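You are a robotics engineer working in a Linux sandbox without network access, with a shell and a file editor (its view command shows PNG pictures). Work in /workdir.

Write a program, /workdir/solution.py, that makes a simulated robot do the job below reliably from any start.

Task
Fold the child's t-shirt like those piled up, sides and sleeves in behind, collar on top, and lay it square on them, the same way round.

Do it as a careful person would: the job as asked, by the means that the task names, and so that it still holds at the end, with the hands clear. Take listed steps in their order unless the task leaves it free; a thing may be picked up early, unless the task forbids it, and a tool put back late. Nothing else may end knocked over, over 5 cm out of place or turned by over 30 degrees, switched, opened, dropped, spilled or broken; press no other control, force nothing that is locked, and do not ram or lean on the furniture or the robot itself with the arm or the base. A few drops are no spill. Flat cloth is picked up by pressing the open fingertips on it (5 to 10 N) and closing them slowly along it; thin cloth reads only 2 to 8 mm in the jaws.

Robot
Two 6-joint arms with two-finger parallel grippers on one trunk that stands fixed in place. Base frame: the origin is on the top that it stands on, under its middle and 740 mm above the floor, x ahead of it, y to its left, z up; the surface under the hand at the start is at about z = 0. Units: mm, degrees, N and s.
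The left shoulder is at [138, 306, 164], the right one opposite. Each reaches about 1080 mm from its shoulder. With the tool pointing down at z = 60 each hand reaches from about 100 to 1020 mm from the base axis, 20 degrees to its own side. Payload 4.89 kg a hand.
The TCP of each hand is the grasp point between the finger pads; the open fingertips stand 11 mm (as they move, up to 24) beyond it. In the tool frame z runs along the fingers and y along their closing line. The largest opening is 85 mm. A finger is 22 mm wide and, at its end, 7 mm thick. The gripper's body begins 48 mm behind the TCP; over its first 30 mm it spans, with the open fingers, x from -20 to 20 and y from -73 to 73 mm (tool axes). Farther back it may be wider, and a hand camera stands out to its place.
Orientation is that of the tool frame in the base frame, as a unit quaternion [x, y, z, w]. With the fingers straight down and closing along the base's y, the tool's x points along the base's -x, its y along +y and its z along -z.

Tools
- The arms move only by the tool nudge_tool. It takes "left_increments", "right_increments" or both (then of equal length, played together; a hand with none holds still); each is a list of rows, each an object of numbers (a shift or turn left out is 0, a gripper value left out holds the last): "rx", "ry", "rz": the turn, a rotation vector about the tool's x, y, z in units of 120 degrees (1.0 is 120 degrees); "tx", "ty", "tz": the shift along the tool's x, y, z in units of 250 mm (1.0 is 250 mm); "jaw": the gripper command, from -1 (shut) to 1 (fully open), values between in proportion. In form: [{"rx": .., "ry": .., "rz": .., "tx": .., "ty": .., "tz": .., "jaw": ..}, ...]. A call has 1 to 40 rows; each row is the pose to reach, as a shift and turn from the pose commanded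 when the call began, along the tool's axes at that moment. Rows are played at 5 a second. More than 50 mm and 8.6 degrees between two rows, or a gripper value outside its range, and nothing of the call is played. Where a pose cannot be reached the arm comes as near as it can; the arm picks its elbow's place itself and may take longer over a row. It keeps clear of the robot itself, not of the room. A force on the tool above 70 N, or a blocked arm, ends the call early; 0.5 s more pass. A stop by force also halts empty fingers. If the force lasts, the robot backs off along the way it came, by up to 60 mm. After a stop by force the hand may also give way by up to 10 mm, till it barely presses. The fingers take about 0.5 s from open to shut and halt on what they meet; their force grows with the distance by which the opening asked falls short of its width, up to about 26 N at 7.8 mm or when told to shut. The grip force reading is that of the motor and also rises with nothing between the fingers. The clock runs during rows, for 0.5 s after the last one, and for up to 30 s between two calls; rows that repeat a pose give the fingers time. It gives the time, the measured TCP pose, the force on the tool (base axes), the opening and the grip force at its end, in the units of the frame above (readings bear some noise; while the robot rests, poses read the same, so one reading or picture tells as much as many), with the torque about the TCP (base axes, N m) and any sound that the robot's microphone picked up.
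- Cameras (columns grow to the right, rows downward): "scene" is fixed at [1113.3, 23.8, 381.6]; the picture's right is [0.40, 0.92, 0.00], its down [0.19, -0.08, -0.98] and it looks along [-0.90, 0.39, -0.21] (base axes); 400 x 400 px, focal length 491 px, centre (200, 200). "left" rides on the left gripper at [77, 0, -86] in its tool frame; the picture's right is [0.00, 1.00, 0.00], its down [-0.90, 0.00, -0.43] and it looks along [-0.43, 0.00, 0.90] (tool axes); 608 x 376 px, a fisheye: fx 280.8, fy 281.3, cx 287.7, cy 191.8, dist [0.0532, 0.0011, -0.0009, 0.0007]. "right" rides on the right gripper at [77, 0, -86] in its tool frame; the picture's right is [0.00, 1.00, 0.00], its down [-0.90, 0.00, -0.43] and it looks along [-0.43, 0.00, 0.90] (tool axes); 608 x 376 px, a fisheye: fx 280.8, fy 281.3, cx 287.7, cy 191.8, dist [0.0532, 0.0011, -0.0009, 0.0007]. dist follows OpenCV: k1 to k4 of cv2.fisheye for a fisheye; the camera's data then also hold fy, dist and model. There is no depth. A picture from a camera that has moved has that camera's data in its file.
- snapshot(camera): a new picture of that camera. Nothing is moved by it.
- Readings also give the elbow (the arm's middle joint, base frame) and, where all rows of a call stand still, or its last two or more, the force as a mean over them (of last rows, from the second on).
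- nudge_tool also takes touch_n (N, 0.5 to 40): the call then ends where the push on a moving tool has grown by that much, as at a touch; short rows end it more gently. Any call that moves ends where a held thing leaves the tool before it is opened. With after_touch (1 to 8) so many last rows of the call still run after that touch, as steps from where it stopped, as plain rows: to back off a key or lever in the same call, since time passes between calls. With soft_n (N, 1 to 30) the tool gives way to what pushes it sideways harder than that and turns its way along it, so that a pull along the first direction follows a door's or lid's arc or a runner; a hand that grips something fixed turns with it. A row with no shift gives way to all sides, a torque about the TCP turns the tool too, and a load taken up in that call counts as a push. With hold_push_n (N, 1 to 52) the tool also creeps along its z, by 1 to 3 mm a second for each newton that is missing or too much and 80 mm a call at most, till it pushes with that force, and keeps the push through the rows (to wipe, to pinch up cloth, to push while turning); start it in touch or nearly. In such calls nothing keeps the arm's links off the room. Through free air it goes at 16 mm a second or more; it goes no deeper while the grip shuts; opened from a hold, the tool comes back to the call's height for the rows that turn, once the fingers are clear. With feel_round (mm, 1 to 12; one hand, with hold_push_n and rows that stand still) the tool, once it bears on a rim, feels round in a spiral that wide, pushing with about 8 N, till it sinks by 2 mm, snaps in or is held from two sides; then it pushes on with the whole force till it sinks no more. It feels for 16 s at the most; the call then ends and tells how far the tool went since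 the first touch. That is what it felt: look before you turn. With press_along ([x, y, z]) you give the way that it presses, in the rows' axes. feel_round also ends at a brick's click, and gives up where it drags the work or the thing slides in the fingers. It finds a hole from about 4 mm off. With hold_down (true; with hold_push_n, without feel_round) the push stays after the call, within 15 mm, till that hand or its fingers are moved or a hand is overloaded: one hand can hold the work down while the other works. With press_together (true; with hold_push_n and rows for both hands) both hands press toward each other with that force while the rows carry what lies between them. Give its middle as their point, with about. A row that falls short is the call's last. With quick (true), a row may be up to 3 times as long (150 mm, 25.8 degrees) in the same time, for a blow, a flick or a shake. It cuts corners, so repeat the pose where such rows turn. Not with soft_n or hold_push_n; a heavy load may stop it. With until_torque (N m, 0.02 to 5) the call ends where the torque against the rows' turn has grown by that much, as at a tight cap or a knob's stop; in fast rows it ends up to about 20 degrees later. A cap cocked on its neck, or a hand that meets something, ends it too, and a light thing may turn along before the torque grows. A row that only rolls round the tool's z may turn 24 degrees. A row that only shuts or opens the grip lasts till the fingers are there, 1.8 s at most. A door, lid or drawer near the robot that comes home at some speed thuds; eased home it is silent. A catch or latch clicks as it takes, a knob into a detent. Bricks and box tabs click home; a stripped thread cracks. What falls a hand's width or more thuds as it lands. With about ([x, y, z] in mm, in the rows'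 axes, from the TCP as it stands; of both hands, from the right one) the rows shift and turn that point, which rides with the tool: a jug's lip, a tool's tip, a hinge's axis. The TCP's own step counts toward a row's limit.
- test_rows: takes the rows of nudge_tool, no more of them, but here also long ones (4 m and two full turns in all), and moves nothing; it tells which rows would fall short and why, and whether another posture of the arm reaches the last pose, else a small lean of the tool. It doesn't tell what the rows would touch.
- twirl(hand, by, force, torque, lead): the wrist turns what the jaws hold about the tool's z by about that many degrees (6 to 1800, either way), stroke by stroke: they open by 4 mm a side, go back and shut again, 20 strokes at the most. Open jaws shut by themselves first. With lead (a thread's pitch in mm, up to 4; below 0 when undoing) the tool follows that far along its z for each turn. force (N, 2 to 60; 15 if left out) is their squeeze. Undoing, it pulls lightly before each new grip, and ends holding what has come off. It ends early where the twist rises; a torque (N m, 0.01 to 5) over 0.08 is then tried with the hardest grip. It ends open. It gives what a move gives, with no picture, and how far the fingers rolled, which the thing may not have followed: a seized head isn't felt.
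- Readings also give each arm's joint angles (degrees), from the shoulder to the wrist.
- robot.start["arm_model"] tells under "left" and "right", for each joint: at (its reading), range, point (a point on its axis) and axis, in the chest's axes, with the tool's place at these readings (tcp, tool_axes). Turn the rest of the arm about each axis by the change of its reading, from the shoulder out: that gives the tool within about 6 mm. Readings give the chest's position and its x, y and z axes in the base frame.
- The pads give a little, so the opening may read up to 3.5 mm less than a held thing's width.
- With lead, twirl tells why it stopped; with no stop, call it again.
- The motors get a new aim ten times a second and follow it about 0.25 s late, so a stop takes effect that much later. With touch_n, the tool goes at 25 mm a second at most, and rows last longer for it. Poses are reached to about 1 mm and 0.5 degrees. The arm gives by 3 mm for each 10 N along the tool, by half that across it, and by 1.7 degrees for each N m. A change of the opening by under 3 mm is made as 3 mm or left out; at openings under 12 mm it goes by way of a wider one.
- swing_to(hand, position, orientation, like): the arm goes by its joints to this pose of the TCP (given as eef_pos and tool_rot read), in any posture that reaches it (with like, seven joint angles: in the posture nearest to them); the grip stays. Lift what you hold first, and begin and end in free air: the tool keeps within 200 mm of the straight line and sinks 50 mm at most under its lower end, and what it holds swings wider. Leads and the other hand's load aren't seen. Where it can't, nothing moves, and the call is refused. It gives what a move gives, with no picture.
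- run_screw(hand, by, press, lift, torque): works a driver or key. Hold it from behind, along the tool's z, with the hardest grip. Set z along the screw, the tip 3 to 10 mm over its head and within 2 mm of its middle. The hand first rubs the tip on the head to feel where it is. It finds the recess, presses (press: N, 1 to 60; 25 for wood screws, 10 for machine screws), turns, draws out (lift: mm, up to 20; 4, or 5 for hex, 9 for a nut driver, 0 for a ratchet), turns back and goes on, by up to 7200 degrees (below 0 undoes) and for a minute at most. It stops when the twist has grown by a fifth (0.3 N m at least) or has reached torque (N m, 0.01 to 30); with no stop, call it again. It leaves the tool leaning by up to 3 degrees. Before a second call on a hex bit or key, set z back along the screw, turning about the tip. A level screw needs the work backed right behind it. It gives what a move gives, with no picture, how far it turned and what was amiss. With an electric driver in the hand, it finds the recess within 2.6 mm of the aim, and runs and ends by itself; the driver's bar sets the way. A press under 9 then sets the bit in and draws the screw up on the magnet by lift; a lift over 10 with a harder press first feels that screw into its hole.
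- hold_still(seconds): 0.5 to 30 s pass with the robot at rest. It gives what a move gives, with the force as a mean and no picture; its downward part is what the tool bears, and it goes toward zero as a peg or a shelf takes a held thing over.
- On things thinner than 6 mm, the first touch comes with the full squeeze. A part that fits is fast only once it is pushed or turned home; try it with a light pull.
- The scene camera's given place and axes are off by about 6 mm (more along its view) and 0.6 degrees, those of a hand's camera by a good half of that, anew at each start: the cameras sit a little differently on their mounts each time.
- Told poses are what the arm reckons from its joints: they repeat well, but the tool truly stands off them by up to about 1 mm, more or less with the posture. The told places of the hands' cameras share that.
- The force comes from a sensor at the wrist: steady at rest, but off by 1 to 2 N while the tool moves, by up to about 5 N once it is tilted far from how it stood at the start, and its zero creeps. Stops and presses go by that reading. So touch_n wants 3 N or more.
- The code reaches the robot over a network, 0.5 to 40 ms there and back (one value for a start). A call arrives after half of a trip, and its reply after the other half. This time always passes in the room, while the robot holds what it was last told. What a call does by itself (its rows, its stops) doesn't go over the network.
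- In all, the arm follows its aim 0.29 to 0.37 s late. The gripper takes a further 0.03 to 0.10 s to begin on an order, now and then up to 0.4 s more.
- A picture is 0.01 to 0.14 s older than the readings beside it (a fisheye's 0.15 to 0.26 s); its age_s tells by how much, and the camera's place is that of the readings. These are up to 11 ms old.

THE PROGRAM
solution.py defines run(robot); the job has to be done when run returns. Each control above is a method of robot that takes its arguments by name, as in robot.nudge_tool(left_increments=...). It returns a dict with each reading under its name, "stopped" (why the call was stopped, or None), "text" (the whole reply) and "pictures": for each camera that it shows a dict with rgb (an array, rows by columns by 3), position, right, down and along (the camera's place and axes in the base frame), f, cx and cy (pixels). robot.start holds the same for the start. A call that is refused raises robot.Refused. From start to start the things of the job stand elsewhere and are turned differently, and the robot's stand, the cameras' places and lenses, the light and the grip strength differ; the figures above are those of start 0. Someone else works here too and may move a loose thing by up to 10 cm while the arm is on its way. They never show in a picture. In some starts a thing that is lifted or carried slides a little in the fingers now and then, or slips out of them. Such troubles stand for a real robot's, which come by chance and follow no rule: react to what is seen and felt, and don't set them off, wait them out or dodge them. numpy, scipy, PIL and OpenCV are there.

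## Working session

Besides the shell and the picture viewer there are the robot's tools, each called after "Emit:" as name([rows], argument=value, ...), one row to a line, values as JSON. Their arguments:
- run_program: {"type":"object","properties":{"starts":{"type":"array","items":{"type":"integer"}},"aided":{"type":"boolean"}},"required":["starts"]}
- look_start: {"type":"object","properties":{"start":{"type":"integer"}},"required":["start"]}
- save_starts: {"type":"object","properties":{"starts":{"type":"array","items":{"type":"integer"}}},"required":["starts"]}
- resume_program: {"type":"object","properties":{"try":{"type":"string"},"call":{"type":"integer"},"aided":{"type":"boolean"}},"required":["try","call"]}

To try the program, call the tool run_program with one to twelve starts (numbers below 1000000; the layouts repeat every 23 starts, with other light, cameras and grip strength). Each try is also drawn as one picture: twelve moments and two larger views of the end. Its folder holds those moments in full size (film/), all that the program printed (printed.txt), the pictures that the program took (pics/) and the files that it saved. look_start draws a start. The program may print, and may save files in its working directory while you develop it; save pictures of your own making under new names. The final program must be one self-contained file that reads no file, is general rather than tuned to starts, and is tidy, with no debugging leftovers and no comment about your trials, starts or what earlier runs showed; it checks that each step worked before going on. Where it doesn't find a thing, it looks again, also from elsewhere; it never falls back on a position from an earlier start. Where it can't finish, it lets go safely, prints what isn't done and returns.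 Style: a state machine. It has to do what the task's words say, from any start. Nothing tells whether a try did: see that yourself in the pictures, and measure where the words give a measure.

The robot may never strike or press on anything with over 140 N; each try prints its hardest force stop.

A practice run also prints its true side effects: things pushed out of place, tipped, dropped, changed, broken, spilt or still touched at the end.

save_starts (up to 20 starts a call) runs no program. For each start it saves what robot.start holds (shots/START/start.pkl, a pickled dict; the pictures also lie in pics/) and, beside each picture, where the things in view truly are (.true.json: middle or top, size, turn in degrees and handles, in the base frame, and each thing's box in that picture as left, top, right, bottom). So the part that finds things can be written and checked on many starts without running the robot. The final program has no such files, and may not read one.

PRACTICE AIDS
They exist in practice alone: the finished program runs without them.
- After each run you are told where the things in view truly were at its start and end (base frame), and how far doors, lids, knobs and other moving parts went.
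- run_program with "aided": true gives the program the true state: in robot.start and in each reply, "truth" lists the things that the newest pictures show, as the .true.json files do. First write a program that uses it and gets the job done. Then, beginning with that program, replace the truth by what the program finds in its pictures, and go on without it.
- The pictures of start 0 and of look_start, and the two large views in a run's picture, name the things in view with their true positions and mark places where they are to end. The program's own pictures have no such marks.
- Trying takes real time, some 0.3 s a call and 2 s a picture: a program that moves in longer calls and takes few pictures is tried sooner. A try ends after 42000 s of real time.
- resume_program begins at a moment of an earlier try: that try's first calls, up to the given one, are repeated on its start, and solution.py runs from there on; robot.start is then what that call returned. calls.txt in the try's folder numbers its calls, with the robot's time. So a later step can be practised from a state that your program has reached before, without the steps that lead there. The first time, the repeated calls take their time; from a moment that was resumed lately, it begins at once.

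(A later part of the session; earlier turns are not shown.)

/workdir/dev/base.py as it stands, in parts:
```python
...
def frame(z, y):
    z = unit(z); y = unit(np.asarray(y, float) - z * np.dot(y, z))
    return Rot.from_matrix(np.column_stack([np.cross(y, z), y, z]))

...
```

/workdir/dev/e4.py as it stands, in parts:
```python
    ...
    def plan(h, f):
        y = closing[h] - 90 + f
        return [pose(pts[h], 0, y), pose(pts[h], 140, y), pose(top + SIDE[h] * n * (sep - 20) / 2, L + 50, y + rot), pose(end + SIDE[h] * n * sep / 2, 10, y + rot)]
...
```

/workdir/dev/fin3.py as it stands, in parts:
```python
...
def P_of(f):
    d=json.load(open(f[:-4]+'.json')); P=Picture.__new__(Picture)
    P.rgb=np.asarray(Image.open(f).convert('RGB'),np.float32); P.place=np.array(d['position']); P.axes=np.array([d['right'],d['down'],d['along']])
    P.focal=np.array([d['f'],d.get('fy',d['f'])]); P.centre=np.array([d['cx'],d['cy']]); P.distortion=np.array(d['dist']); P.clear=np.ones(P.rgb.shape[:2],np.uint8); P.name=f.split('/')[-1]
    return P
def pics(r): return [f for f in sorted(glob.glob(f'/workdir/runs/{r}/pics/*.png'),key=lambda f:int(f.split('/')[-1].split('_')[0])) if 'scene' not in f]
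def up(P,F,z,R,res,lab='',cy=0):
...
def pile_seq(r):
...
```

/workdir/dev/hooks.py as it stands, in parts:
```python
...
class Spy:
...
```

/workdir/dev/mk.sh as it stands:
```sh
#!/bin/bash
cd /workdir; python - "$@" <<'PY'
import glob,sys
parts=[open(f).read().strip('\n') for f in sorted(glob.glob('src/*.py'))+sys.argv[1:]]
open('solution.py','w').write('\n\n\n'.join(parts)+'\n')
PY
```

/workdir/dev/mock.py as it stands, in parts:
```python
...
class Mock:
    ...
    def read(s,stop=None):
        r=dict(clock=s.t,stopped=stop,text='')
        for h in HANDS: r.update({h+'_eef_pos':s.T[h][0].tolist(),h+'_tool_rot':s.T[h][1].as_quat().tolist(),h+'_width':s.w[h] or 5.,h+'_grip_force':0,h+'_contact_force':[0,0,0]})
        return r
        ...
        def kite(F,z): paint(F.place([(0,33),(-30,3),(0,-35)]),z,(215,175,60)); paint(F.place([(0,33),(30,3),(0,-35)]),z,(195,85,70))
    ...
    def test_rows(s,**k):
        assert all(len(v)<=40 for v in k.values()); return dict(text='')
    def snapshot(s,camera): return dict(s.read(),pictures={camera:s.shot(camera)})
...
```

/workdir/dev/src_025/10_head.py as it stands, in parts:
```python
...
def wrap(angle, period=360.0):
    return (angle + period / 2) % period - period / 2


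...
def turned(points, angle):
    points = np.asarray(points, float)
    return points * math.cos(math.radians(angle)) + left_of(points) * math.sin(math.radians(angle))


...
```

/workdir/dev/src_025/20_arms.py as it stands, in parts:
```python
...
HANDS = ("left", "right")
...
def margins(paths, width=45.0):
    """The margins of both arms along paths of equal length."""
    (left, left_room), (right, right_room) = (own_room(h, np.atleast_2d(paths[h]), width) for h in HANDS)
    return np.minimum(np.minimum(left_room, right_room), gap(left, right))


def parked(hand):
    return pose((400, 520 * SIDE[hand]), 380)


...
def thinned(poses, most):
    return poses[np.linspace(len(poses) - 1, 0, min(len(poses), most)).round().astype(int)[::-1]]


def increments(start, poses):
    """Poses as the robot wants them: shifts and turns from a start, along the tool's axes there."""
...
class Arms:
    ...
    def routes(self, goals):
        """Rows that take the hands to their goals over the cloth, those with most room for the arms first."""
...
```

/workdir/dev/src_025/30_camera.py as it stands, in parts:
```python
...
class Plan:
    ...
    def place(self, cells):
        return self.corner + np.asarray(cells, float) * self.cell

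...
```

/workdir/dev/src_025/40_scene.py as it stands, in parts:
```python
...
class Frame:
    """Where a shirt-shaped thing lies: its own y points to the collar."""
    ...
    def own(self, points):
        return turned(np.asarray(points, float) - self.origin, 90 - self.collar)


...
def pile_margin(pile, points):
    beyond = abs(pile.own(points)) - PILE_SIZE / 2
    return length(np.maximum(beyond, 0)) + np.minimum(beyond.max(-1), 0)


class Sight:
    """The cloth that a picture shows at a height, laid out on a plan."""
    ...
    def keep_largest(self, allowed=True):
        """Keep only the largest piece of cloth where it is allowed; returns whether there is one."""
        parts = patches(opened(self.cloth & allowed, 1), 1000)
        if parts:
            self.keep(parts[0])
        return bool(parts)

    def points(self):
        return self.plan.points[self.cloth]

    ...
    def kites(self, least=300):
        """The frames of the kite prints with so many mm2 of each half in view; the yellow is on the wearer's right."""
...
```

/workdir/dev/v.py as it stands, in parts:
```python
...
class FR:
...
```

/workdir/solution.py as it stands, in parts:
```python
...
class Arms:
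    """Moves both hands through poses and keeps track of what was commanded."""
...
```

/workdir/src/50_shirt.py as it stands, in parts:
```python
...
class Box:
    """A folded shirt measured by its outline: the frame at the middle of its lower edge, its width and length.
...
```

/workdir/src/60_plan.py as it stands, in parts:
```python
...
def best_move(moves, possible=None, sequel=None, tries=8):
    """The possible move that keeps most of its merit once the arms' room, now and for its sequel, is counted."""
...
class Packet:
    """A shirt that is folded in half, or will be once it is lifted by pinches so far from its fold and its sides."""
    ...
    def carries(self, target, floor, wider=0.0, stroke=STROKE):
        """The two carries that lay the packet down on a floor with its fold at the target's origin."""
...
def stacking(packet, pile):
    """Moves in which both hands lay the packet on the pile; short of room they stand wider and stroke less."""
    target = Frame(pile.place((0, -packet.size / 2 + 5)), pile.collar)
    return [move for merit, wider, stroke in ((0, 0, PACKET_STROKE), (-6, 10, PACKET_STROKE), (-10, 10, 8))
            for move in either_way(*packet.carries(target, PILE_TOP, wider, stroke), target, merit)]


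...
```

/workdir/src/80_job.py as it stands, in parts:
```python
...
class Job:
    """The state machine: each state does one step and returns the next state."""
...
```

```bash
cd /workdir/dev && cat > t45.py <<'E'
from fin3 import *
import os
H={391:(-40,35),392:(-25,27),394:(-35,22),395:(-34,83),397:(-45,105),398:(-31,53),400:(-40,47),402:(-75,58),404:(-45,55),406:(-35,78),409:(-60,42),412:(-35,35),416:(-41,59),419:(-41,22),422:(-28,51),424:(-45,47),425:(-99,50),426:(-97,54),427:(-69,56),428:(-45,52),431:(-56,33),433:(-43,31),434:(-52,80),436:(-81,24)}
rows=[]
for r in sorted(os.listdir('/workdir/runs')):
    if r[:3] not in('023','025'): continue
    s=int(r[9:]); F,seq=pile_seq(r); fs=pics(r); k0=[f.split('/')[-1] for f in fs].index(seq[0].name); row=[]
    for f in fs[:k0][::-1]:
        P=P_of(f)
        if P.place[2]<500: continue
        c=P.place[:2]-P.axes[2,:2]*P.place[2]/P.axes[2,2]
        S=Sight(P,c,420,8)
        if not S.keep_largest(pile_margin(F,S.plan.points)>25): continue
        K=S.kites()
        if not K: continue
        try: B=Box(S,K[0])
        except ValueError: continue
        row.append((S,B))
        if B.length>300: break
    S,B=row[-1]; Q=B.frame.own(S.points())-[B.kite[0],0]
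    lv=[(round(Q[abs(Q[:,1]-y)<8,0].min()),round(Q[abs(Q[:,1]-y)<8,0].max())) for y in (20,180,320)]
    Bh=row[0][1]; S=Sight(seq[1],F.origin,260,57); S.keep_largest(); Bp=Box(S,S.kites()[0]); Qp=Frame(Bp.frame.place((Bp.kite[0],0)),Bp.frame.collar).own(S.points()); Qf=F.own(S.points())
    print(s,s%23,'strip',lv,'L%.0f'%B.length,'half b%.0f w%.0f k%.0f L%.0f'%(Bh.base,Bh.base+Bh.flare,Bh.kite[0],Bh.length),'pile b%.0f w%.0f [%.0f %.0f] L%.0f'%(Bp.base,Bp.base+Bp.flare,Qp[:,0].min(),Qp[:,0].max(),Bp.length),'hem',H[s],'bot-nom %.0f top-nom %.0f'%(Qf[:,1].min()+Bh.length/2,Qf[:,1].max()-Bh.length/2))
    rows.append([lv[0][1]-lv[0][0],lv[1][1]-lv[1][0],lv[2][1]-lv[2][0],Bh.base,Bh.base+Bh.flare,Bp.base,Bp.base+Bp.flare,H[s][1]-H[s][0]])
R=np.array(rows); print('hem waist sh halfbase halfw pilebase pilew hemspread'); print(R.mean(0).round(),R.std(0).round()); print(np.corrcoef(R.T).round(2))
E
OMP_NUM_THREADS=1 python t45.py; awk '{printf "%s:%s:%s ", $1,$2,substr($4,1,1)}' ../runs/025_start425/calls.txt | fold -w 200 | head -30
```

```text
391 0 strip [(-85, 78), (-77, 80), (-92, 79)] L387 half b162 w198 k1 L207 pile b162 w199 [-102 96] L195 hem (-40, 35) bot-nom 4 top-nom -8
392 1 strip [(-85, 72), (-73, 71), (-83, 66)] L383 half b148 w177 k4 L209 pile b155 w180 [-95 83] L203 hem (-25, 27) bot-nom 7 top-nom 0
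394 3 strip [(-89, 78), (-80, 82), (-90, 78)] L392 half b167 w214 k8 L203 pile b168 w202 [-105 95] L195 hem (-35, 22) bot-nom 10 top-nom 3
395 4 strip [(-80, 83), (-73, 81), (-82, 82)] L388 half b159 w192 k1 L209 pile b161 w203 [-97 104] L203 hem (-34, 83) bot-nom 5 top-nom -1
397 6 strip [(-73, 86), (-68, 86), (-81, 85)] L379 half b158 w201 k-4 L207 pile b168 w200 [-89 109] L198 hem (-45, 105) bot-nom 3 top-nom -5
398 7 strip [(-80, 90), (-73, 90), (-81, 86)] L380 half b166 w194 k-5 L203 pile b162 w193 [-92 99] L193 hem (-31, 53) bot-nom 14 top-nom 3
400 9 strip [(-94, 80), (-89, 76), (-92, 74)] L390 half b170 w195 k6 L200 pile b172 w192 [-100 89] L209 hem (-40, 47) bot-nom -3 top-nom 7
402 11 strip [(-81, 79), (-77, 80), (-82, 77)] L384 half b165 w198 k1 L217 pile b158 w217 [-123 93] L208 hem (-75, 58) bot-nom 16 top-nom 10
404 13 strip [(-81, 89), (-81, 88), (-81, 89)] L385 half b178 w216 k3 L220 pile b168 w208 [-107 99] L204 hem (-45, 55) bot-nom 14 top-nom 2
406 15 strip [(-98, 83), (-84, 78), (-90, 78)] L392 half b166 w190 k6 L204 pile b184 w210 [-105 103] L200 hem (-35, 78) bot-nom 4 top-nom -1
409 18 strip [(-79, 81), (-70, 80), (-84, 84)] L382 half b156 w205 k6 L207 pile b161 w221 [-108 112] L199 hem (-60, 42) bot-nom 5 top-nom 0
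412 21 strip [(-92, 69), (-86, 66), (-93, 70)] L386 half b158 w183 k9 L206 pile b166 w204 [-103 99] L202 hem (-35, 35) bot-nom 0 top-nom -1
416 2 strip [(-82, 85), (-73, 86), (-81, 83)] L390 half b164 w199 k2 L217 pile b168 w184 [-90 92] L212 hem (-41, 59) bot-nom 2 top-nom -4
419 5 strip [(-80, 81), (-78, 82), (-88, 86)] L385 half b160 w196 k4 L201 pile b167 w193 [-98 92] L198 hem (-41, 22) bot-nom -4 top-nom 2
422 8 strip [(-82, 85), (-76, 82), (-81, 85)] L387 half b167 w190 k-3 L209 pile b167 w197 [-92 103] L204 hem (-28, 51) bot-nom 2 top-nom 0
424 10 strip [(-96, 83), (-82, 82), (-91, 80)] L390 half b170 w208 k4 L202 pile b172 w223 [-113 108] L196 hem (-45, 47) bot-nom 9 top-nom 1
425 11 strip [(-81, 77), (-83, 86), (-89, 85)] L389 half b172 w210 k15 L209 pile b170 w223 [-135 87] L205 hem (-99, 50) bot-nom 6 top-nom 3
426 12 strip [(-86, 86), (-85, 81), (-91, 80)] L386 half b173 w217 k17 L219 pile b179 w210 [-119 90] L216 hem (-97, 54) bot-nom -7 top-nom -8
427 13 strip [(-83, 98), (-76, 84), (-83, 84)] L385 half b164 w192 k1 L203 pile b175 w216 [-114 100] L198 hem (-69, 56) bot-nom 2 top-nom 0
428 14 strip [(-84, 80), (-76, 81), (-87, 83)] L391 half b163 w197 k-1 L208 pile b170 w202 [-100 100] L203 hem (-45, 52) bot-nom 4 top-nom -1
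431 17 strip [(-86, 73), (-77, 70), (-92, 67)] L378 half b158 w180 k8 L219 pile b153 w187 [-101 85] L208 hem (-56, 33) bot-nom -7 top-nom -16
433 19 strip [(-84, 87), (-79, 83), (-84, 84)] L385 half b169 w198 k3 L218 pile b167 w195 [-99 94] L202 hem (-43, 31) bot-nom -7 top-nom -20
434 20 strip [(-91, 92), (-78, 86), (-85, 87)] L384 half b173 w205 k12 L209 pile b178 w209 [-117 91] L204 hem (-52, 80) bot-nom -1 top-nom -3
436 22 strip [(-84, 80), (-83, 79), (-91, 83)] L380 half b174 w194 k7 L214 pile b165 w193 [-106 85] L201 hem (-81, 24) bot-nom -9 top-nom -20
hem waist sh halfbase halfw pilebase pilew hemspread
[167. 159. 167. 165. 198. 167. 203. 100.] [ 8.  6.  6.  7. 10.  7. 12. 29.]
[[1.   0.57 0.35 0.56 0.25 0.77 0.28 0.16]
 [0.57 1.   0.73 0.92 0.7  0.68 0.37 0.32]
 [0.35 0.73 1.   0.68 0.64 0.58 0.41 0.27]
 [0.56 0.92 0.68 1.   0.67 0.58 0.34 0.33]
 [0.25 0.7  0.64 0.67 1.   0.44 0.55 0.39]
 [0.77 0.68 0.58 0.58 0.44 1.   0.39 0.39]
 [0.28 0.37 0.41 0.34 0.55 0.39 1.   0.56]
 [0.16 0.32 0.27 0.33 0.39 0.39 0.56 1.  ]]
1:0.1:t 2:2.7:n 3:2.8:s 4:2.8:s 5:6.1:t 6:8.4:n 7:8.4:s 8:9.2:t 9:9.2:t 10:13.5:n 11:13.5:s 12:17.0:n 13:21.6:n 14:25.5:n 15:27.8:n 16:27.8:t 17:30.9:n 18:30.9:s 19:38.4:t 20:40.3:t 21:40.3:t 22:43.8:
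n 23:43.8:s 24:47.3:n 25:50.5:n 26:52.6:n 27:56.2:n 28:58.6:n 29:58.8:t 30:62.2:n 31:62.2:s 32:74.4:t 33:88.0:t 34:92.1:t 35:122.2:t 36:125.4:n 37:125.5:s 38:129.0:n 39:131.6:n 40:134.0:n 41:138.1:n 4
2:140.4:n 43:140.6:t 44:146.5:n 45:146.5:s 46:146.7:t 47:148.0:n 48:148.0:s 49:159.6:t 50:164.5:t 51:190.4:t 52:220.4:t 53:226.6:n 54:226.6:s 55:230.1:n 56:237.0:n 57:239.1:n 58:243.2:n 59:245.4:n 60:
245.6:t 61:245.6:t 62:245.7:t 63:245.7:t 64:245.7:t 65:245.8:t 66:245.8:t 67:245.8:t 68:245.8:t 69:245.9:t 70:245.9:t 71:245.9:t 72:247.6:n 73:247.8:t 74:249.0:n 75:249.2:t 76:249.2:t 77:249.3:t 78:24
9.3:t 79:249.3:t 80:249.4:t 81:249.4:t 82:249.4:t 83:249.5:t 84:249.5:t 85:249.5:t 86:249.6:t 87:249.7:t 88:251.0:n 89:251.2:t 90:251.2:t 91:251.2:t 92:251.3:t 93:251.3:t 94:251.3:t 95:251.3:t 96:251.
4:t 97:251.4:t 98:251.4:t 99:251.5:t 100:251.5:t 101:251.6:t 102:252.9:n 103:253.1:t 104:253.1:t 105:253.2:t 106:253.2:t 107:253.2:t 108:253.3:t 109:253.3:t 110:253.3:t 111:253.4:t 112:253.4:t 113:253
.4:t 114:253.4:t 115:253.7:t 116:253.7:t 117:253.7:t 118:253.8:t 119:253.8:t 120:253.8:t 121:253.8:t 122:253.9:t 123:253.9:t 124:253.9:t 125:254.0:t 126:254.0:t 127:254.2:t 128:254.3:t 129:254.3:t 130
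:254.3:t 131:254.4:t 132:254.4:t 133:254.4:t 134:254.5:t 135:254.5:t 136:254.6:t 137:254.6:t 138:254.6:t 139:254.8:t 140:254.8:t 141:254.9:t 142:254.9:t 143:254.9:t 144:255.0:t 145:255.0:t 146:255.1:t
 147:255.1:t 148:255.1:t 149:255.1:t 150:255.2:t 151:255.4:t 152:255.4:t 153:255.5:t 154:255.5:t 155:255.5:t 156:255.6:t 157:255.6:t 158:255.6:t 159:255.7:t 160:255.7:t 161:255.7:t 162:255.8:t 163:255
.9:t 164:256.0:t 165:256.0:t 166:256.0:t 167:256.1:t 168:256.1:t 169:256.1:t 170:256.2:t 171:256.2:t 172:256.2:t 173:256.3:t 174:256.3:t 175:256.5:t 176:256.5:t 177:256.5:t 178:256.6:t 179:256.6:t 180
:256.6:t 181:256.6:t 182:256.7:t 183:256.7:t 184:256.7:t 185:256.8:t 186:256.8:t 187:257.0:t 188:257.0:t 189:257.1:t 190:257.1:t 191:257.1:t 192:257.2:t 193:257.2:t 194:257.2:t 195:257.3:t 196:257.3:t
 197:257.3:t 198:257.4:t 199:257.6:t 200:257.6:t 201:257.6:t 202:257.7:t 203:257.7:t 204:257.7:t 205:257.8:t 206:257.8:t 207:257.9:t 208:257.9:t 209:257.9:t 210:257.9:t 211:258.1:t 212:258.2:t 213:258
.2:t 214:258.2:t 215:258.3:t 216:258.3:t 217:258.3:t 218:258.4:t 219:258.4:t 220:258.4:t 221:258.4:t 222:258.5:t 223:258.6:t 224:263.9:n 225:263.9:s 226:264.2:t 227:268.0:n 228:268.1:s 229:271.5:t 230
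:278.1:t 231:291.6:t 232:297.6:t 233:297.6:t 234:301.5:n 235:301.5:s 236:305.0:n 237:309.3:n 238:311.1:n 239:315.6:n 240:317.9:n 241:318.0:t 242:326.6:n 243:326.6:s 244:330.0:t 245:332.7:t 246:337.6:t
 247:340.1:t 248:343.5:n 249:343.5:s 250:347.0:n 251:351.1:n 252:352.8:n 253:357.2:n 254:359.5:n 255:359.5:t 256:364.2:n 257:364.3:s 258:364.4:t 259:365.7:n 260:365.7:s 261:365.9:t 262:367.7:n 263:367
.8:s 264:367.9:t 265:369.0:n 266:369.0:s 267:369.9:t 268:371.5:t 269:372.4:t 270:378.2:n 271:378.3:s 272:381.8:n 273:383.9:n 274:386.1:n 275:388.6:n 276:388.6:t 277:394.3:n 278:394.3:s 279:394.8:t 280
:395.1:t 281:395.1:t 282:400.7:n 283:400.7:s 284:405.1:n 285:407.1:n 286:409.4:n 287:411.7:n 288:411.8:t 289:416.8:n 290:416.8:s 291:418.7:t 292:420.0:t 293:423.2:t 294:428.2:n 295:428.2:s 296:432.6:n
 297:435.9:n 298:439.0:n 299:441.2:n 300:441.3:t 301:446.4:n 302:446.4:s 303:446.6:t 304:450.1:n 305:450.1:s 306:451.3:t 307:451.4:t 308:456.0:n 309:456.0:s 310:459.5:n 311:466.6:n 312:469.6:n 313:471
.9:n 314:471.9:t 315:479.6:n 316:479.6:s 317:479.7:t 318:479.8:t 319:483.4:n 320:487.1:n 321:487.1:t 322:490.9:n 323:490.9:s 324:491.0:t 325:491.1:t 326:494.6:n 327:498.3:n 328:498.4:t 329:502.0:n 330
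:502.1:s 331:502.2:t 332:502.2:t 333:507.2:n 334:511.2:n 335:511.3:t 336:517.0:n 337:517.0:s 338:518.7:n 339:518.8:t 340:521.6:n 
```

```bash
cd /workdir && cat > dev/x5.py <<'E'

def run(robot):
    robot = Spy(robot); J = JOB[0] = Job(robot); H = J.hands; R = robot.start
    print({h: (np.round(H.aim[h]).tolist(), R[h + "_joint angles"]) for h in HANDS}, margins(H.aim))
    pickle.dump({k: v for k, v in R.items() if k != "pictures"}, open("start.pkl", "wb"))
    robot.snapshot(camera="scene")
    out = []
    for goals in ({h: parked(h) for h in HANDS}, {"left": parked("left")}, {"right": parked("right")}):
        for rows in itertools.islice(H.routes(goals), 6):
            call = {hand + "_increments": [dict(row, jaw=0.0) for row in increments(H.aim[hand], thinned(poses, 40))] for hand, poses in rows.items()}
            try: text = robot.r.test_rows(**call)["text"]
            except robot.Refused as e: text = "REFUSED %s" % e
            out.append((rows, text)); print(list(goals), len(rows["left"]), round(margins(rows).min()), text[:330].replace("\n", " "))
    pickle.dump(out, open("tests.pkl", "wb"))
E
dev/mk.sh dev/hooks.py dev/x5.py; cd dev; cat > t46.py <<'E'
from fin3 import *
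import os
for r in sorted(os.listdir('/workdir/runs')):
    if r[:3] not in('023','025'): continue
    s=int(r[9:])
    if s%23 in (0,1,2,3,4,7,8,10,14,16): continue
    F,seq=pile_seq(r); fs=pics(r); k0=[f.split('/')[-1] for f in fs].index(seq[0].name)
    for f in fs[:k0][::-1]:
        P=P_of(f)
        if P.place[2]>500: break
    c=P.place[:2]-P.axes[2,:2]*P.place[2]/P.axes[2,2]; S=Sight(P,c,420,14); S.keep_largest(pile_margin(F,S.plan.points)>25); B=Box(S,S.kites()[0])
    m=best_move(stacking(Packet(B.frame,B.base,B.length),F))
    S=Sight(seq[1],F.origin,260,57); S.keep_largest(); Q=F.own(S.points()); off=5 if r[:3]=='025' else 8
    rel=lambda v: turned(v,90-F.collar).round().astype(int).tolist()
    print(s,s%23,'merit %.0f'%m.merit,'stroke',m.carries['left'].stroke,{h[0]:('pinch',turned(c.keys[0,4:],90-B.frame.collar).round().astype(int).tolist(),'end',rel(c.keys[-1,4:]),'dyaw',round(c.keys[-1,3]-c.keys[0,3]-wrap(F.collar-B.frame.collar))) for h,c in m.carries.items()},'L%.0f bot %.0f top %.0f'%(B.length,Q[:,1].min()+B.length/2-off,Q[:,1].max()-B.length/2-off),'cam off',B.frame.own(P.place[:2]).round())
E
OMP_NUM_THREADS=1 python t46.py
```

```text
397 6 merit -65 stroke 8 {'l': ('pinch', [-15, 0], 'end', [-41, 39], 'dyaw', -5), 'r': ('pinch', [12, 0], 'end', [-4, 46], 'dyaw', 0)} L202 bot -7 top -11 cam off [-51.  85.]
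400 9 merit -47 stroke 25.0 {'l': ('pinch', [-23, 0], 'end', [-35, 43], 'dyaw', -13), 'r': ('pinch', [21, 0], 'end', [0, 41], 'dyaw', 0)} L198 bot -12 top -0 cam off [-75. 102.]
402 11 merit -17 stroke 25.0 {'l': ('pinch', [-8, 0], 'end', [-15, 16], 'dyaw', 0), 'r': ('pinch', [-6, 0], 'end', [6, 2], 'dyaw', -9)} L215 bot 8 top 3 cam off [42. 77.]
404 13 merit -38 stroke 25.0 {'l': ('pinch', [-2, 0], 'end', [-18, 13], 'dyaw', 0), 'r': ('pinch', [-8, 0], 'end', [8, 0], 'dyaw', -28)} L218 bot 5 top -5 cam off [42. 74.]
406 15 merit -35 stroke 25.0 {'l': ('pinch', [-17, 0], 'end', [-34, 43], 'dyaw', -13), 'r': ('pinch', [8, 0], 'end', [-12, -7], 'dyaw', 0)} L202 bot -6 top -8 cam off [-72. 132.]
409 18 merit -38 stroke 25.0 {'l': ('pinch', [-23, 0], 'end', [15, 44], 'dyaw', 16), 'r': ('pinch', [6, 0], 'end', [30, 27], 'dyaw', 17)} L205 bot -4 top -7 cam off [-45.  86.]
412 21 merit -26 stroke 25.0 {'l': ('pinch', [-18, 0], 'end', [-7, 45], 'dyaw', 0), 'r': ('pinch', [9, 0], 'end', [7, 7], 'dyaw', 1)} L204 bot -9 top -7 cam off [-71. 125.]
419 5 merit -29 stroke 8 {'l': ('pinch', [-7, 0], 'end', [5, 36], 'dyaw', -3), 'r': ('pinch', [10, 0], 'end', [16, 19], 'dyaw', 2)} L198 bot -10 top -1 cam off [-45.  77.]
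425 11 merit -13 stroke 25.0 {'l': ('pinch', [0, 0], 'end', [-7, 16], 'dyaw', 0), 'r': ('pinch', [0, 0], 'end', [2, -6], 'dyaw', -12)} L207 bot 0 top -1 cam off [77. 89.]
426 12 merit -23 stroke 25.0 {'l': ('pinch', [-10, 0], 'end', [9, 42], 'dyaw', 6), 'r': ('pinch', [10, 0], 'end', [24, 26], 'dyaw', 4)} L217 bot -13 top -12 cam off [-52.  93.]
427 13 merit -15 stroke 25.0 {'l': ('pinch', [8, 0], 'end', [1, 0], 'dyaw', 0), 'r': ('pinch', [-8, 0], 'end', [-1, 0], 'dyaw', 0)} L202 bot -3 top -4 cam off [ 84. 119.]
431 17 merit -45 stroke 25.0 {'l': ('pinch', [-14, 0], 'end', [12, 50], 'dyaw', 32), 'r': ('pinch', [12, 0], 'end', [31, 43], 'dyaw', 14)} L214 bot -14 top -19 cam off [-51.  90.]
433 19 merit -29 stroke 25.0 {'l': ('pinch', [-16, 0], 'end', [15, 43], 'dyaw', 10), 'r': ('pinch', [11, 0], 'end', [15, 14], 'dyaw', 3)} L216 bot -12 top -24 cam off [-59.  91.]
434 20 merit -34 stroke 25.0 {'l': ('pinch', [-16, 0], 'end', [-34, 43], 'dyaw', -13), 'r': ('pinch', [10, 0], 'end', [-1, 40], 'dyaw', 0)} L208 bot -7 top -8 cam off [-69. 143.]
436 22 merit -35 stroke 25.0 {'l': ('pinch', [-12, 0], 'end', [19, 48], 'dyaw', 20), 'r': ('pinch', [8, 0], 'end', [24, 26], 'dyaw', 2)} L212 bot -15 top -24 cam off [-67.  96.]
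```

Emit:
resume_program(try="025_start425", call=74)

```text
start 425: the program ran to its end; ended at 250 s after 19 calls; force stops 0; side effects: none; picture: runs/026_start425/film.png
truly, at the start (base frame, mm): small t-shirt middle [189.0, 210.0, 32.0], its own corners (two of the hem, then the upper outer ends) [[270.0, 149.0, 6.0], [228.0, 228.0, 2.0], [205.0, 311.0, 3.0], [134.0, 126.0, 1.0]], the middle of its top edge [102.0, 270.0, 9.0], 23% lying open; folded t-shirt middle [385.0, 43.0, 30.0], turned 26.0 degrees; folded t-shirt middle [388.0, 38.0, 10.0], turned 25.0 degrees
truly, at the end (base frame, mm): small t-shirt middle [154.0, -227.0, 7.0], its own corners (two of the hem, then the upper outer ends) [[360.0, -148.0, 8.0], [117.0, -9.0, 10.0], [-70.0, -194.0, 1.0], [281.0, -415.0, 5.0]], the middle of its top edge [141.0, -244.0, 2.0], 71% lying open
0 mm and 1.0 degrees; another posture of the arm reaches the last pose)
['left'] 21 -42 every row is in reach
['left'] 20 -45 left hand would fall short: row 5, 6, 7, 8, 9, 10, 11, 12, 13, 14, 15, 16, 17, 18, 19, 20 (row 5: the arm would meet the robot's body; short by 30.0 mm and 1.0 degrees; another posture of the arm reaches the last pose)
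['left'] 20 -45 left hand would fall short: row 5, 6, 7, 8, 9, 10, 11, 12, 13, 14, 15, 16, 17, 18, 19, 20 (row 5: the arm would meet the robot's body; short by 30.0 mm and 1.0 degrees; another posture of the arm reaches the last pose)
['left'] 20 -45 left hand would fall short: row 5, 6, 7, 8, 9, 10, 11, 12, 13, 14, 15, 16, 17, 18, 19, 20 (row 5: the arm would meet the robot's body; short by 30.0 mm and 1.0 degrees; another posture of the arm reaches the last pose)
['left'] 20 -45 left hand would fall short: row 5, 6, 7, 8, 9, 10, 11, 12, 13, 14, 15, 16, 17, 18, 19, 20 (row 5: the arm would meet the robot's body; short by 30.0 mm and 1.0 degrees; another posture of the arm reaches the last pose)
['left'] 20 -45 left hand would fall short: row 5, 6, 7, 8, 9, 10, 11, 12, 13, 14, 15, 16, 17, 18, 19, 20 (row 5: the arm would meet the robot's body; short by 30.0 mm and 1.0 degrees; another posture of the arm reaches the last pose)
['right'] 14 -5 right hand would fall short: row 9, 10, 11, 12, 13, 14 (row 9: the arm would meet the other arm; short by 4.0 mm and 1.0 degrees; another posture of the arm reaches the last pose)
['right'] 14 -5 right hand would fall short: row 9, 10, 11, 12, 13, 14 (row 9: the arm would meet the other arm; short by 4.0 mm and 1.0 degrees; another posture of the arm reaches the last pose)
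['right'] 14 -5 right hand would fall short: row 9, 10, 11, 12, 13, 14 (row 9: the arm would meet the other arm; short by 4.0 mm and 1.0 degrees; another posture of the arm reaches the last pose)
['right'] 14 -5 right hand would fall short: row 9, 10, 11, 12, 13, 14 (row 9: the arm would meet the other arm; short by 4.0 mm and 1.0 degrees; another posture of the arm reaches the last pose)
['right'] 14 -5 right hand would fall short: row 9, 10, 11, 12, 13, 14 (row 9: the arm would meet the other arm; short by 4.0 mm and 1.0 degrees; another posture of the arm reaches the last pose)
['right'] 19 -54 right hand would fall short: row 3, 4, 5, 6, 7, 8, 9, 10, 11, 12, 13, 14, 15, 16, 17, 18, 19 (row 3: the arm would meet the other arm; short by 4.0 mm and 1.0 degrees; another posture of the arm reaches the last pose)
```

```bash
cd /workdir && cp dev/solution_025.py solution.py && head -8 runs/026_start425/printed.txt | cut -c1-420; cd dev; python - <<'E'
from v import *
R=pickle.load(open('/workdir/runs/026_start425/start.pkl','rb')); A=Arms(FR(R)); print({h:A.aim[h].round() for h in HANDS})
print({h:(R[h+'_eef_pos'],R[h+'_elbow']) for h in HANDS})
T=pickle.load(open('/workdir/runs/026_start425/tests.pkl','rb'))
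for k in (0,6,7):
    rows,t=T[k]; print(t[:200]); print(margins(rows).round()); print(rows['left'][::3].round().astype(int).tolist()); print(rows['right'][::3].round().astype(int).tolist())
E
```

```text
{'left': ([-69.0, -210.0, 137.0, -25.0, 6.0, -4.0], [87.3, 24.7, 0.0, 86.3, 106.7, 84.6, 62.5]), 'right': ([299.0, -421.0, 137.0, 91.0, 19.0, -45.0], [-52.2, -8.5, 0.0, 129.1, 72.5, 78.3, -148.3])} [18.7149033]
['left', 'right'] 22 -42 every row is in reach
['left', 'right'] 20 -45 left hand would fall short: row 5, 6, 7, 8, 9, 10, 11, 12, 13, 14, 15, 16, 17, 18, 19, 20 (row 5: the arm would meet the robot's body; short by 30.0 mm and 1.0 degrees; another posture of the arm reaches the last pose)
['left', 'right'] 20 -45 left hand would fall short: row 5, 6, 7, 8, 9, 10, 11, 12, 13, 14, 15, 16, 17, 18, 19, 20 (row 5: the arm would meet the robot's body; short by 30.0 mm and 1.0 degrees; another posture of the arm reaches the last pose)
['left', 'right'] 34 -45 left hand would fall short: row 5, 6, 7, 8, 9, 10, 11, 12, 13, 14, 15, 16, 17, 18, 19, 20, 21, 22, 23, 24, 25, 26, 27, 28, 29, 30, 31, 32, 33, 34 (row 5: the arm would meet the robot's body; short by 30.0 mm and 1.0 degrees; another posture of the arm reaches the last pose)
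['left', 'right'] 34 -45 left hand would fall short: row 5, 6, 7, 8, 9, 10, 11, 12, 13, 14, 15, 16, 17, 18, 19, 20, 21, 22, 23, 24, 25, 26, 27, 28, 29, 30, 31, 32, 33, 34 (row 5: the arm would meet the robot's body; short by 30.0 mm and 1.0 degrees; another posture of the arm reaches the last pose)
['left', 'right'] 34 -45 left hand would fall short: row 5, 6, 7, 8, 9, 10, 11, 12, 13, 14, 15, 16, 17, 18, 19, 20, 21, 22, 23, 24, 25, 26, 27, 28, 29, 30, 31, 32, 33, 34 (row 5: the arm would meet the robot's body; short by 30.0 mm and 1.0 degrees; another posture of the arm reaches the last pose)
['left'] 21 -42 every row is in reach
{'left': array([ -69., -210.,  137.,  -25.,    6.,   -4.]), 'right': array([ 299., -421.,  137.,   91.,   19.,  -45.])}
{'left': ([-67.0, -212.1, 161.3], [61.0, 241.9, 549.9]), 'right': ([306.3, -438.3, 152.4], [27.1, -366.0, 584.2])}
every row is in reach
[-11. -42. -37. -19.  -1.  -9.  15.  20.  31.  35.  37.  39.  42.  46.
  49.  53.  56.  60.  64.  59.  68.  70.]
[[-44, -183, 162, -25, 5, -4], [31, -101, 234, -25, 3, -2], [106, -19, 306, -25, 1, -1], [170, 82, 337, -21, 0, 0], [227, 191, 348, -16, 0, 0], [285, 301, 359, -11, 0, 0], [342, 410, 369, -5, 0, 0], [400, 520, 380, 0, 0, 0]]
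[[299, -421, 137, 91, 19, -45], [299, -421, 137, 91, 19, -45], [299, -421, 137, 91, 19, -45], [314, -436, 171, 78, 16, -39], [335, -457, 224, 58, 12, -29], [357, -478, 276, 39, 8, -19], [378, -499, 328, 19, 4, -10], [400, -520, 380, 0, 0, 0]]
every row is in reach
[-11. -42. -37. -19.  -1.  -9.  15.  20.  20.  20.  20.  20.  20.  20.
  20.  20.  20.  20.  20.  20.  20.]
[[-44, -183, 162, -25, 5, -4], [31, -101, 234, -25, 3, -2], [106, -19, 306, -25, 1, -1], [173, 87, 338, -21, 0, 0], [235, 205, 349, -15, 0, 0], [297, 323, 361, -9, 0, 0], [359, 441, 372, -4, 0, 0]]
[[299, -421, 137, 91, 19, -45], [299, -421, 137, 91, 19, -45], [299, -421, 137, 91, 19, -45], [299, -421, 137, 91, 19, -45], [299, -421, 137, 91, 19, -45], [299, -421, 137, 91, 19, -45], [299, -421, 137, 91, 19, -45]]
left hand would fall short: row 5, 6, 7, 8, 9, 10, 11, 12, 13, 14, 15, 16, 17, 18, 19, 20 (row 5: the arm would meet the robot's body; short by 30.0 mm and 1.0 degrees; another posture of the arm reac
[-19. -45. -32. -18. -33.  -7.  20.  20.  20.  20.  20.  20.  20.  20.
  20.  20.  20.  20.  20.  20.]
[[-46, -174, 150, -23, 5, -4], [25, -64, 186, -20, 4, -3], [95, 45, 222, -16, 4, -3], [165, 155, 259, -12, 3, -2], [236, 264, 295, -9, 2, -1], [306, 374, 331, -5, 1, -1], [377, 483, 368, -1, 0, 0]]
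[[299, -421, 137, 91, 19, -45], [299, -421, 137, 91, 19, -45], [299, -421, 137, 91, 19, -45], [299, -421, 137, 91, 19, -45], [299, -421, 137, 91, 19, -45], [299, -421, 137, 91, 19, -45], [299, -421, 137, 91, 19, -45]]
```

```bash
cd /workdir/dev && python - <<'E'
import os,re,numpy as np
for r in sorted(os.listdir('/workdir/runs')):
    if r[:3] not in('019','020','021','022') or not os.path.exists(f'/workdir/runs/{r}/dev.txt'): continue
    T=open(f'/workdir/runs/{r}/dev.txt').read().split('\n== ')
    for part in T:
        name=part.split('\n')[0]
        if name not in('stack','turn_packet','fold_in_half'): continue
        mv=[l for l in part.split('\n') if l.startswith('move')]
        p=[l for l in part.split('\n') if 'rows=14' in l and re.search(r'w\d+\.\d g(1[5-9]|2\d)',l)]
        if not mv or not p: continue
        d=eval(mv[0][mv[0].index('{'):]); w=re.findall(r' w([\d.]+) ',p[0])
        print(name[:5],r[9:],int(r[9:])%23,w,'lean',[round(float(np.hypot(*v[1][1:]))) for v in d.values()],'span %.0f'%np.hypot(*np.subtract(*[v[0] for v in d.values()])),[np.round(v[0]).astype(int).tolist() for v in d.values()], 'SETBACK' if 'SETBACK' in part else '')
E
grep -h "^Sheet" ../runs/022_*/dev.txt | grep "'chest': \[[0-9. ]*, [0-9.]*\]" | sed "s/'frame': ([^)]*), //" | cut -c1-170 | head -14
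```

```text
fold_ 220 13 ['5.9', '6.7'] lean [13, 6] span 99 [[268, -149], [204, -224]] 
stack 220 13 ['6.7', '7.0'] lean [1, 7] span 143 [[181, -60], [112, -185]] 
fold_ 234 4 ['7.2', '7.6'] lean [7, 6] span 88 [[415, 111], [352, 49]] 
stack 234 4 ['7.6', '7.9'] lean [11, 13] span 108 [[481, -25], [401, -97]] 
fold_ 235 5 ['6.4', '6.8'] lean [4, 4] span 96 [[339, -35], [391, -116]] 
stack 235 5 ['6.8', '6.8'] lean [6, 6] span 134 [[248, -13], [348, -102]] 
fold_ 237 7 ['6.8', '7.2'] lean [4, 3] span 100 [[375, 78], [285, 34]] 
stack 237 7 ['6.4', '8.0'] lean [8, 9] span 121 [[474, -50], [369, -110]] 
fold_ 254 1 ['7.2', '6.0'] lean [9, 9] span 79 [[321, 76], [334, -2]] 
stack 254 1 ['7.2', '7.6'] lean [8, 14] span 100 [[380, -108], [284, -79]] 
fold_ 262 9 ['5.1', '6.5'] lean [9, 9] span 78 [[300, -46], [345, -110]] 
fold_ 266 13 ['5.6', '6.5'] lean [22, 9] span 88 [[250, -162], [194, -230]] 
stack 266 13 ['6.8', '8.0'] lean [23, 4] span 132 [[184, -64], [116, -177]] SETBACK
fold_ 276 0 ['5.2', '5.9'] lean [8, 7] span 83 [[435, 100], [376, 41]] 
stack 276 0 ['7.0', '6.7'] lean [11, 13] span 107 [[477, -14], [401, -89]] 
fold_ 278 2 ['6.1', '7.6'] lean [7, 6] span 88 [[400, 92], [335, 33]] 
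stack 278 2 ['6.5', '6.8'] lean [1, 1] span 106 [[467, -16], [392, -91]] 
fold_ 280 4 ['6.5', '6.0'] lean [9, 8] span 82 [[409, 96], [357, 32]] 
fold_ 281 5 ['6.1', '5.7'] lean [8, 7] span 85 [[324, 9], [366, -65]] 
stack 288 12 ['7.6', '6.4'] lean [19, 24] span 109 [[376, -105], [466, -44]] 
fold_ 291 15 ['6.5', '4.3'] lean [7, 6] span 89 [[368, -74], [329, -154]] 
stack 291 15 ['6.8', '4.7'] lean [14, 13] span 125 [[307, -89], [414, -25]] 
fold_ 295 19 ['5.5', '6.1'] lean [4, 4] span 100 [[353, -14], [405, -100]] 
stack 295 19 ['3.2', '6.1'] lean [23, 17] span 124 [[266, -54], [372, -118]] SETBACK
stack 295 19 ['6.8', '7.6'] lean [12, 8] span 126 [[273, -41], [380, -108]] 
fold_ 295 19 ['6.1', '5.1'] lean [6, 5] span 93 [[341, -35], [391, -113]] 
stack 312 13 ['6.4', '6.0'] lean [25, 6] span 132 [[172, -64], [108, -179]] SETBACK
fold_ 333 11 ['5.6', '5.6'] lean [29, 14] span 84 [[246, -200], [198, -269]] 
stack 333 11 ['6.7', '7.3'] lean [0, 1] span 109 [[217, -68], [124, -125]] 
fold_ 347 2 ['4.7', '6.0'] lean [8, 7] span 85 [[399, 89], [338, 30]] 
stack 354 9 ['6.1', '4.5'] lean [18, 10] span 112 [[273, -149], [385, -149]] 
fold_ 355 10 ['5.9', '6.8'] lean [9, 9] span 79 [[375, 68], [306, 29]] 
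fold_ 356 11 ['6.0', '5.2'] lean [23, 6] span 81 [[260, -154], [205, -213]] 
stack 356 11 ['6.8', '6.8'] lean [5, 0] span 103 [[211, -57], [130, -120]] 
stack 357 12 ['3.8', '5.6'] lean [17, 8] span 106 [[304, -79], [410, -79]] SETBACK
stack 357 12 ['6.3', '6.6'] lean [21, 6] span 104 [[301, -59], [405, -61]] 
fold_ 358 13 ['7.2', '6.0'] lean [21, 4] span 82 [[256, -141], [208, -208]] 
stack 358 13 ['6.8', '6.8'] lean [4, 9] span 94 [[154, -61], [248, -64]] 
stack 360 15 ['7.1', '6.5'] lean [8, 13] span 111 [[233, -33], [287, -130]] 
fold_ 366 21 ['6.9', '6.4'] lean [6, 6] span 91 [[352, 4], [397, -75]] 
stack 366 21 ['7.6', '7.1'] lean [13, 8] span 111 [[273, -59], [370, -113]] 
fold_ 379 11 ['6.1', '6.5'] lean [21, 6] span 84 [[239, -141], [183, -203]] 
stack 379 11 ['6.5', '7.2'] lean [12, 8] span 108 [[173, -100], [103, -182]] 
Sheet {'kite': [6.0, 2.0], 'lack': 4.0, 'hem': [84.0, 84.0], 'excess': [9.0, 18.0], 'chest': [75.0, 86.0], 'loose': [], 'stray': 0} True
Sheet {'kite': [1.0, -1.0], 'lack': 1.0, 'hem': [92.0, 84.0], 'excess': [11.0, 15.0], 'chest': [81.0, 85.0], 'loose': [], 'stray': 0} True
Sheet {'kite': [0.0, 4.0], 'lack': 4.0, 'hem': [84.0, 82.0], 'excess': [11.0, 14.0], 'chest': [81.0, 83.0], 'loose': [], 'stray': 0} True
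Sheet {'kite': [10.0, 1.0], 'lack': 0.0, 'hem': [86.0, 89.0], 'excess': [7.0, 15.0], 'chest': [72.0, 96.0], 'loose': [], 'stray': 0} True
Sheet {'kite': [-3.0, 1.0], 'lack': 10.0, 'hem': [83.0, 80.0], 'excess': [9.0, 11.0], 'chest': [80.0, 73.0], 'loose': [], 'stray': 0} True
Sheet {'kite': [3.0, 1.0], 'lack': 6.0, 'hem': [83.0, 85.0], 'excess': [7.0, 12.0], 'chest': [76.0, 83.0], 'loose': [], 'stray': 0} True
Sheet {'kite': [3.0, -2.0], 'lack': 5.0, 'hem': [78.0, 78.0], 'excess': [7.0, 10.0], 'chest': [79.0, 88.0], 'loose': [], 'stray': 0} True
Sheet {'kite': [3.0, 2.0], 'lack': 5.0, 'hem': [82.0, 79.0], 'excess': [9.0, 15.0], 'chest': [76.0, 84.0], 'loose': [], 'stray': 0} True
Sheet {'kite': [4.0, 5.0], 'lack': 0.0, 'hem': [83.0, 83.0], 'excess': [10.0, 15.0], 'chest': [80.0, 92.0], 'loose': [], 'stray': 0} True
Sheet {'kite': [2.0, 3.0], 'lack': 5.0, 'hem': [81.0, 80.0], 'excess': [12.0, 13.0], 'chest': [77.0, 81.0], 'loose': [], 'stray': 0} True
Sheet {'kite': [2.0, 4.0], 'lack': 0.0, 'hem': [91.0, 88.0], 'excess': [9.0, 13.0], 'chest': [80.0, 86.0], 'loose': [], 'stray': 0} True
Sheet {'kite': [-6.0, 8.0], 'lack': 6.0, 'hem': [88.0, 82.0], 'excess': [9.0, 7.0], 'chest': [88.0, 76.0], 'loose': [], 'stray': 0} True
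```

```bash
cd /workdir; ls; wc -l src/*; md5sum solution.py dev/solution_025.py; cat dev/mk.sh; cat src/10_head*
```

```text
dev
pics
runs
shots
solution.py
src
start0
view
   82 src/10_head.py
  268 src/20_arms.py
  123 src/30_camera.py
  140 src/40_scene.py
  161 src/50_shirt.py
  360 src/60_plan.py
   94 src/70_hands.py
  433 src/80_job.py
 1661 total
ff664e4454f79437bce19d851bd31e5a  solution.py
ff664e4454f79437bce19d851bd31e5a  dev/solution_025.py
#!/bin/bash
cd /workdir; python - "$@" <<'PY'
import glob,sys
parts=[open(f).read().strip('\n') for f in sorted(glob.glob('src/*.py'))+sys.argv[1:]]
open('solution.py','w').write('\n\n\n'.join(parts)+'\n')
PY
"""Spread out a crumpled t-shirt, fold it like those on the pile and lay it on them.

The job is a state machine (class Job).  After each step it looks at the shirt and takes the
most advanced step that the shirt is ready for, so a step that did not work is made up for:

    survey -> draw_out -> spread_by_ends -> spread_by_corner / _cuffs -> spread_by_hem
           -> tuck_side (twice) -> fold_in_half -> stack -> check <-> pat_square

Lengths are in mm and angles in degrees, in the robot's base frame.  The pose of a hand
is [x, y, z, yaw, lean_x, lean_y]: the place of the shut fingertips, the turn about the
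vertical, and how far the top of the hand leans toward x and y.
"""
import collections
import contextlib
import copy
import functools
import itertools
import math

import cv2
import numpy as np
from scipy import ndimage, optimize
from scipy.spatial import cKDTree
from scipy.spatial.transform import Rotation


class Setback(Exception):
    """A step did not work; the state machine looks again and carries on from what it sees."""


class NoRoom(Setback):
    """The arms cannot make a move with the shirt lying as it does."""


# ---------------------------------------------------------------- plane geometry

def length(v):
    return np.linalg.norm(v, axis=-1)


def unit(v):
    v = np.asarray(v, float)
    return v / np.maximum(length(v), 1e-9)[..., None]


def heading(v):
    v = np.asarray(v, float)
    return np.degrees(np.arctan2(v[..., 1], v[..., 0]))


def towards(angle):
    angle = np.radians(angle)
    return np.stack([np.cos(angle), np.sin(angle)], -1)


def wrap(angle, period=360.0):
    return (angle + period / 2) % period - period / 2


def left_of(v):
    v = np.asarray(v, float)
    return np.stack([-v[..., 1], v[..., 0]], -1)


def turned(points, angle):
    points = np.asarray(points, float)
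    return points * math.cos(math.radians(angle)) + left_of(points) * math.sin(math.radians(angle))


def at_height(points, z):
    points = np.asarray(points, float)[..., :2]
    return np.concatenate([points, np.broadcast_to(z, points.shape[:-1])[..., None]], -1)


def resample(polygon, step):
    """Evenly spaced points along a closed outline."""
    closed = np.vstack([polygon, polygon[:1]])
    run = np.concatenate([[0], np.cumsum(length(np.diff(closed, axis=0)))])
    at = np.linspace(0, run[-1], max(int(run[-1] / step), 3), endpoint=False)
    return np.column_stack([np.interp(at, run, closed[:, 0]), np.interp(at, run, closed[:, 1])])
```

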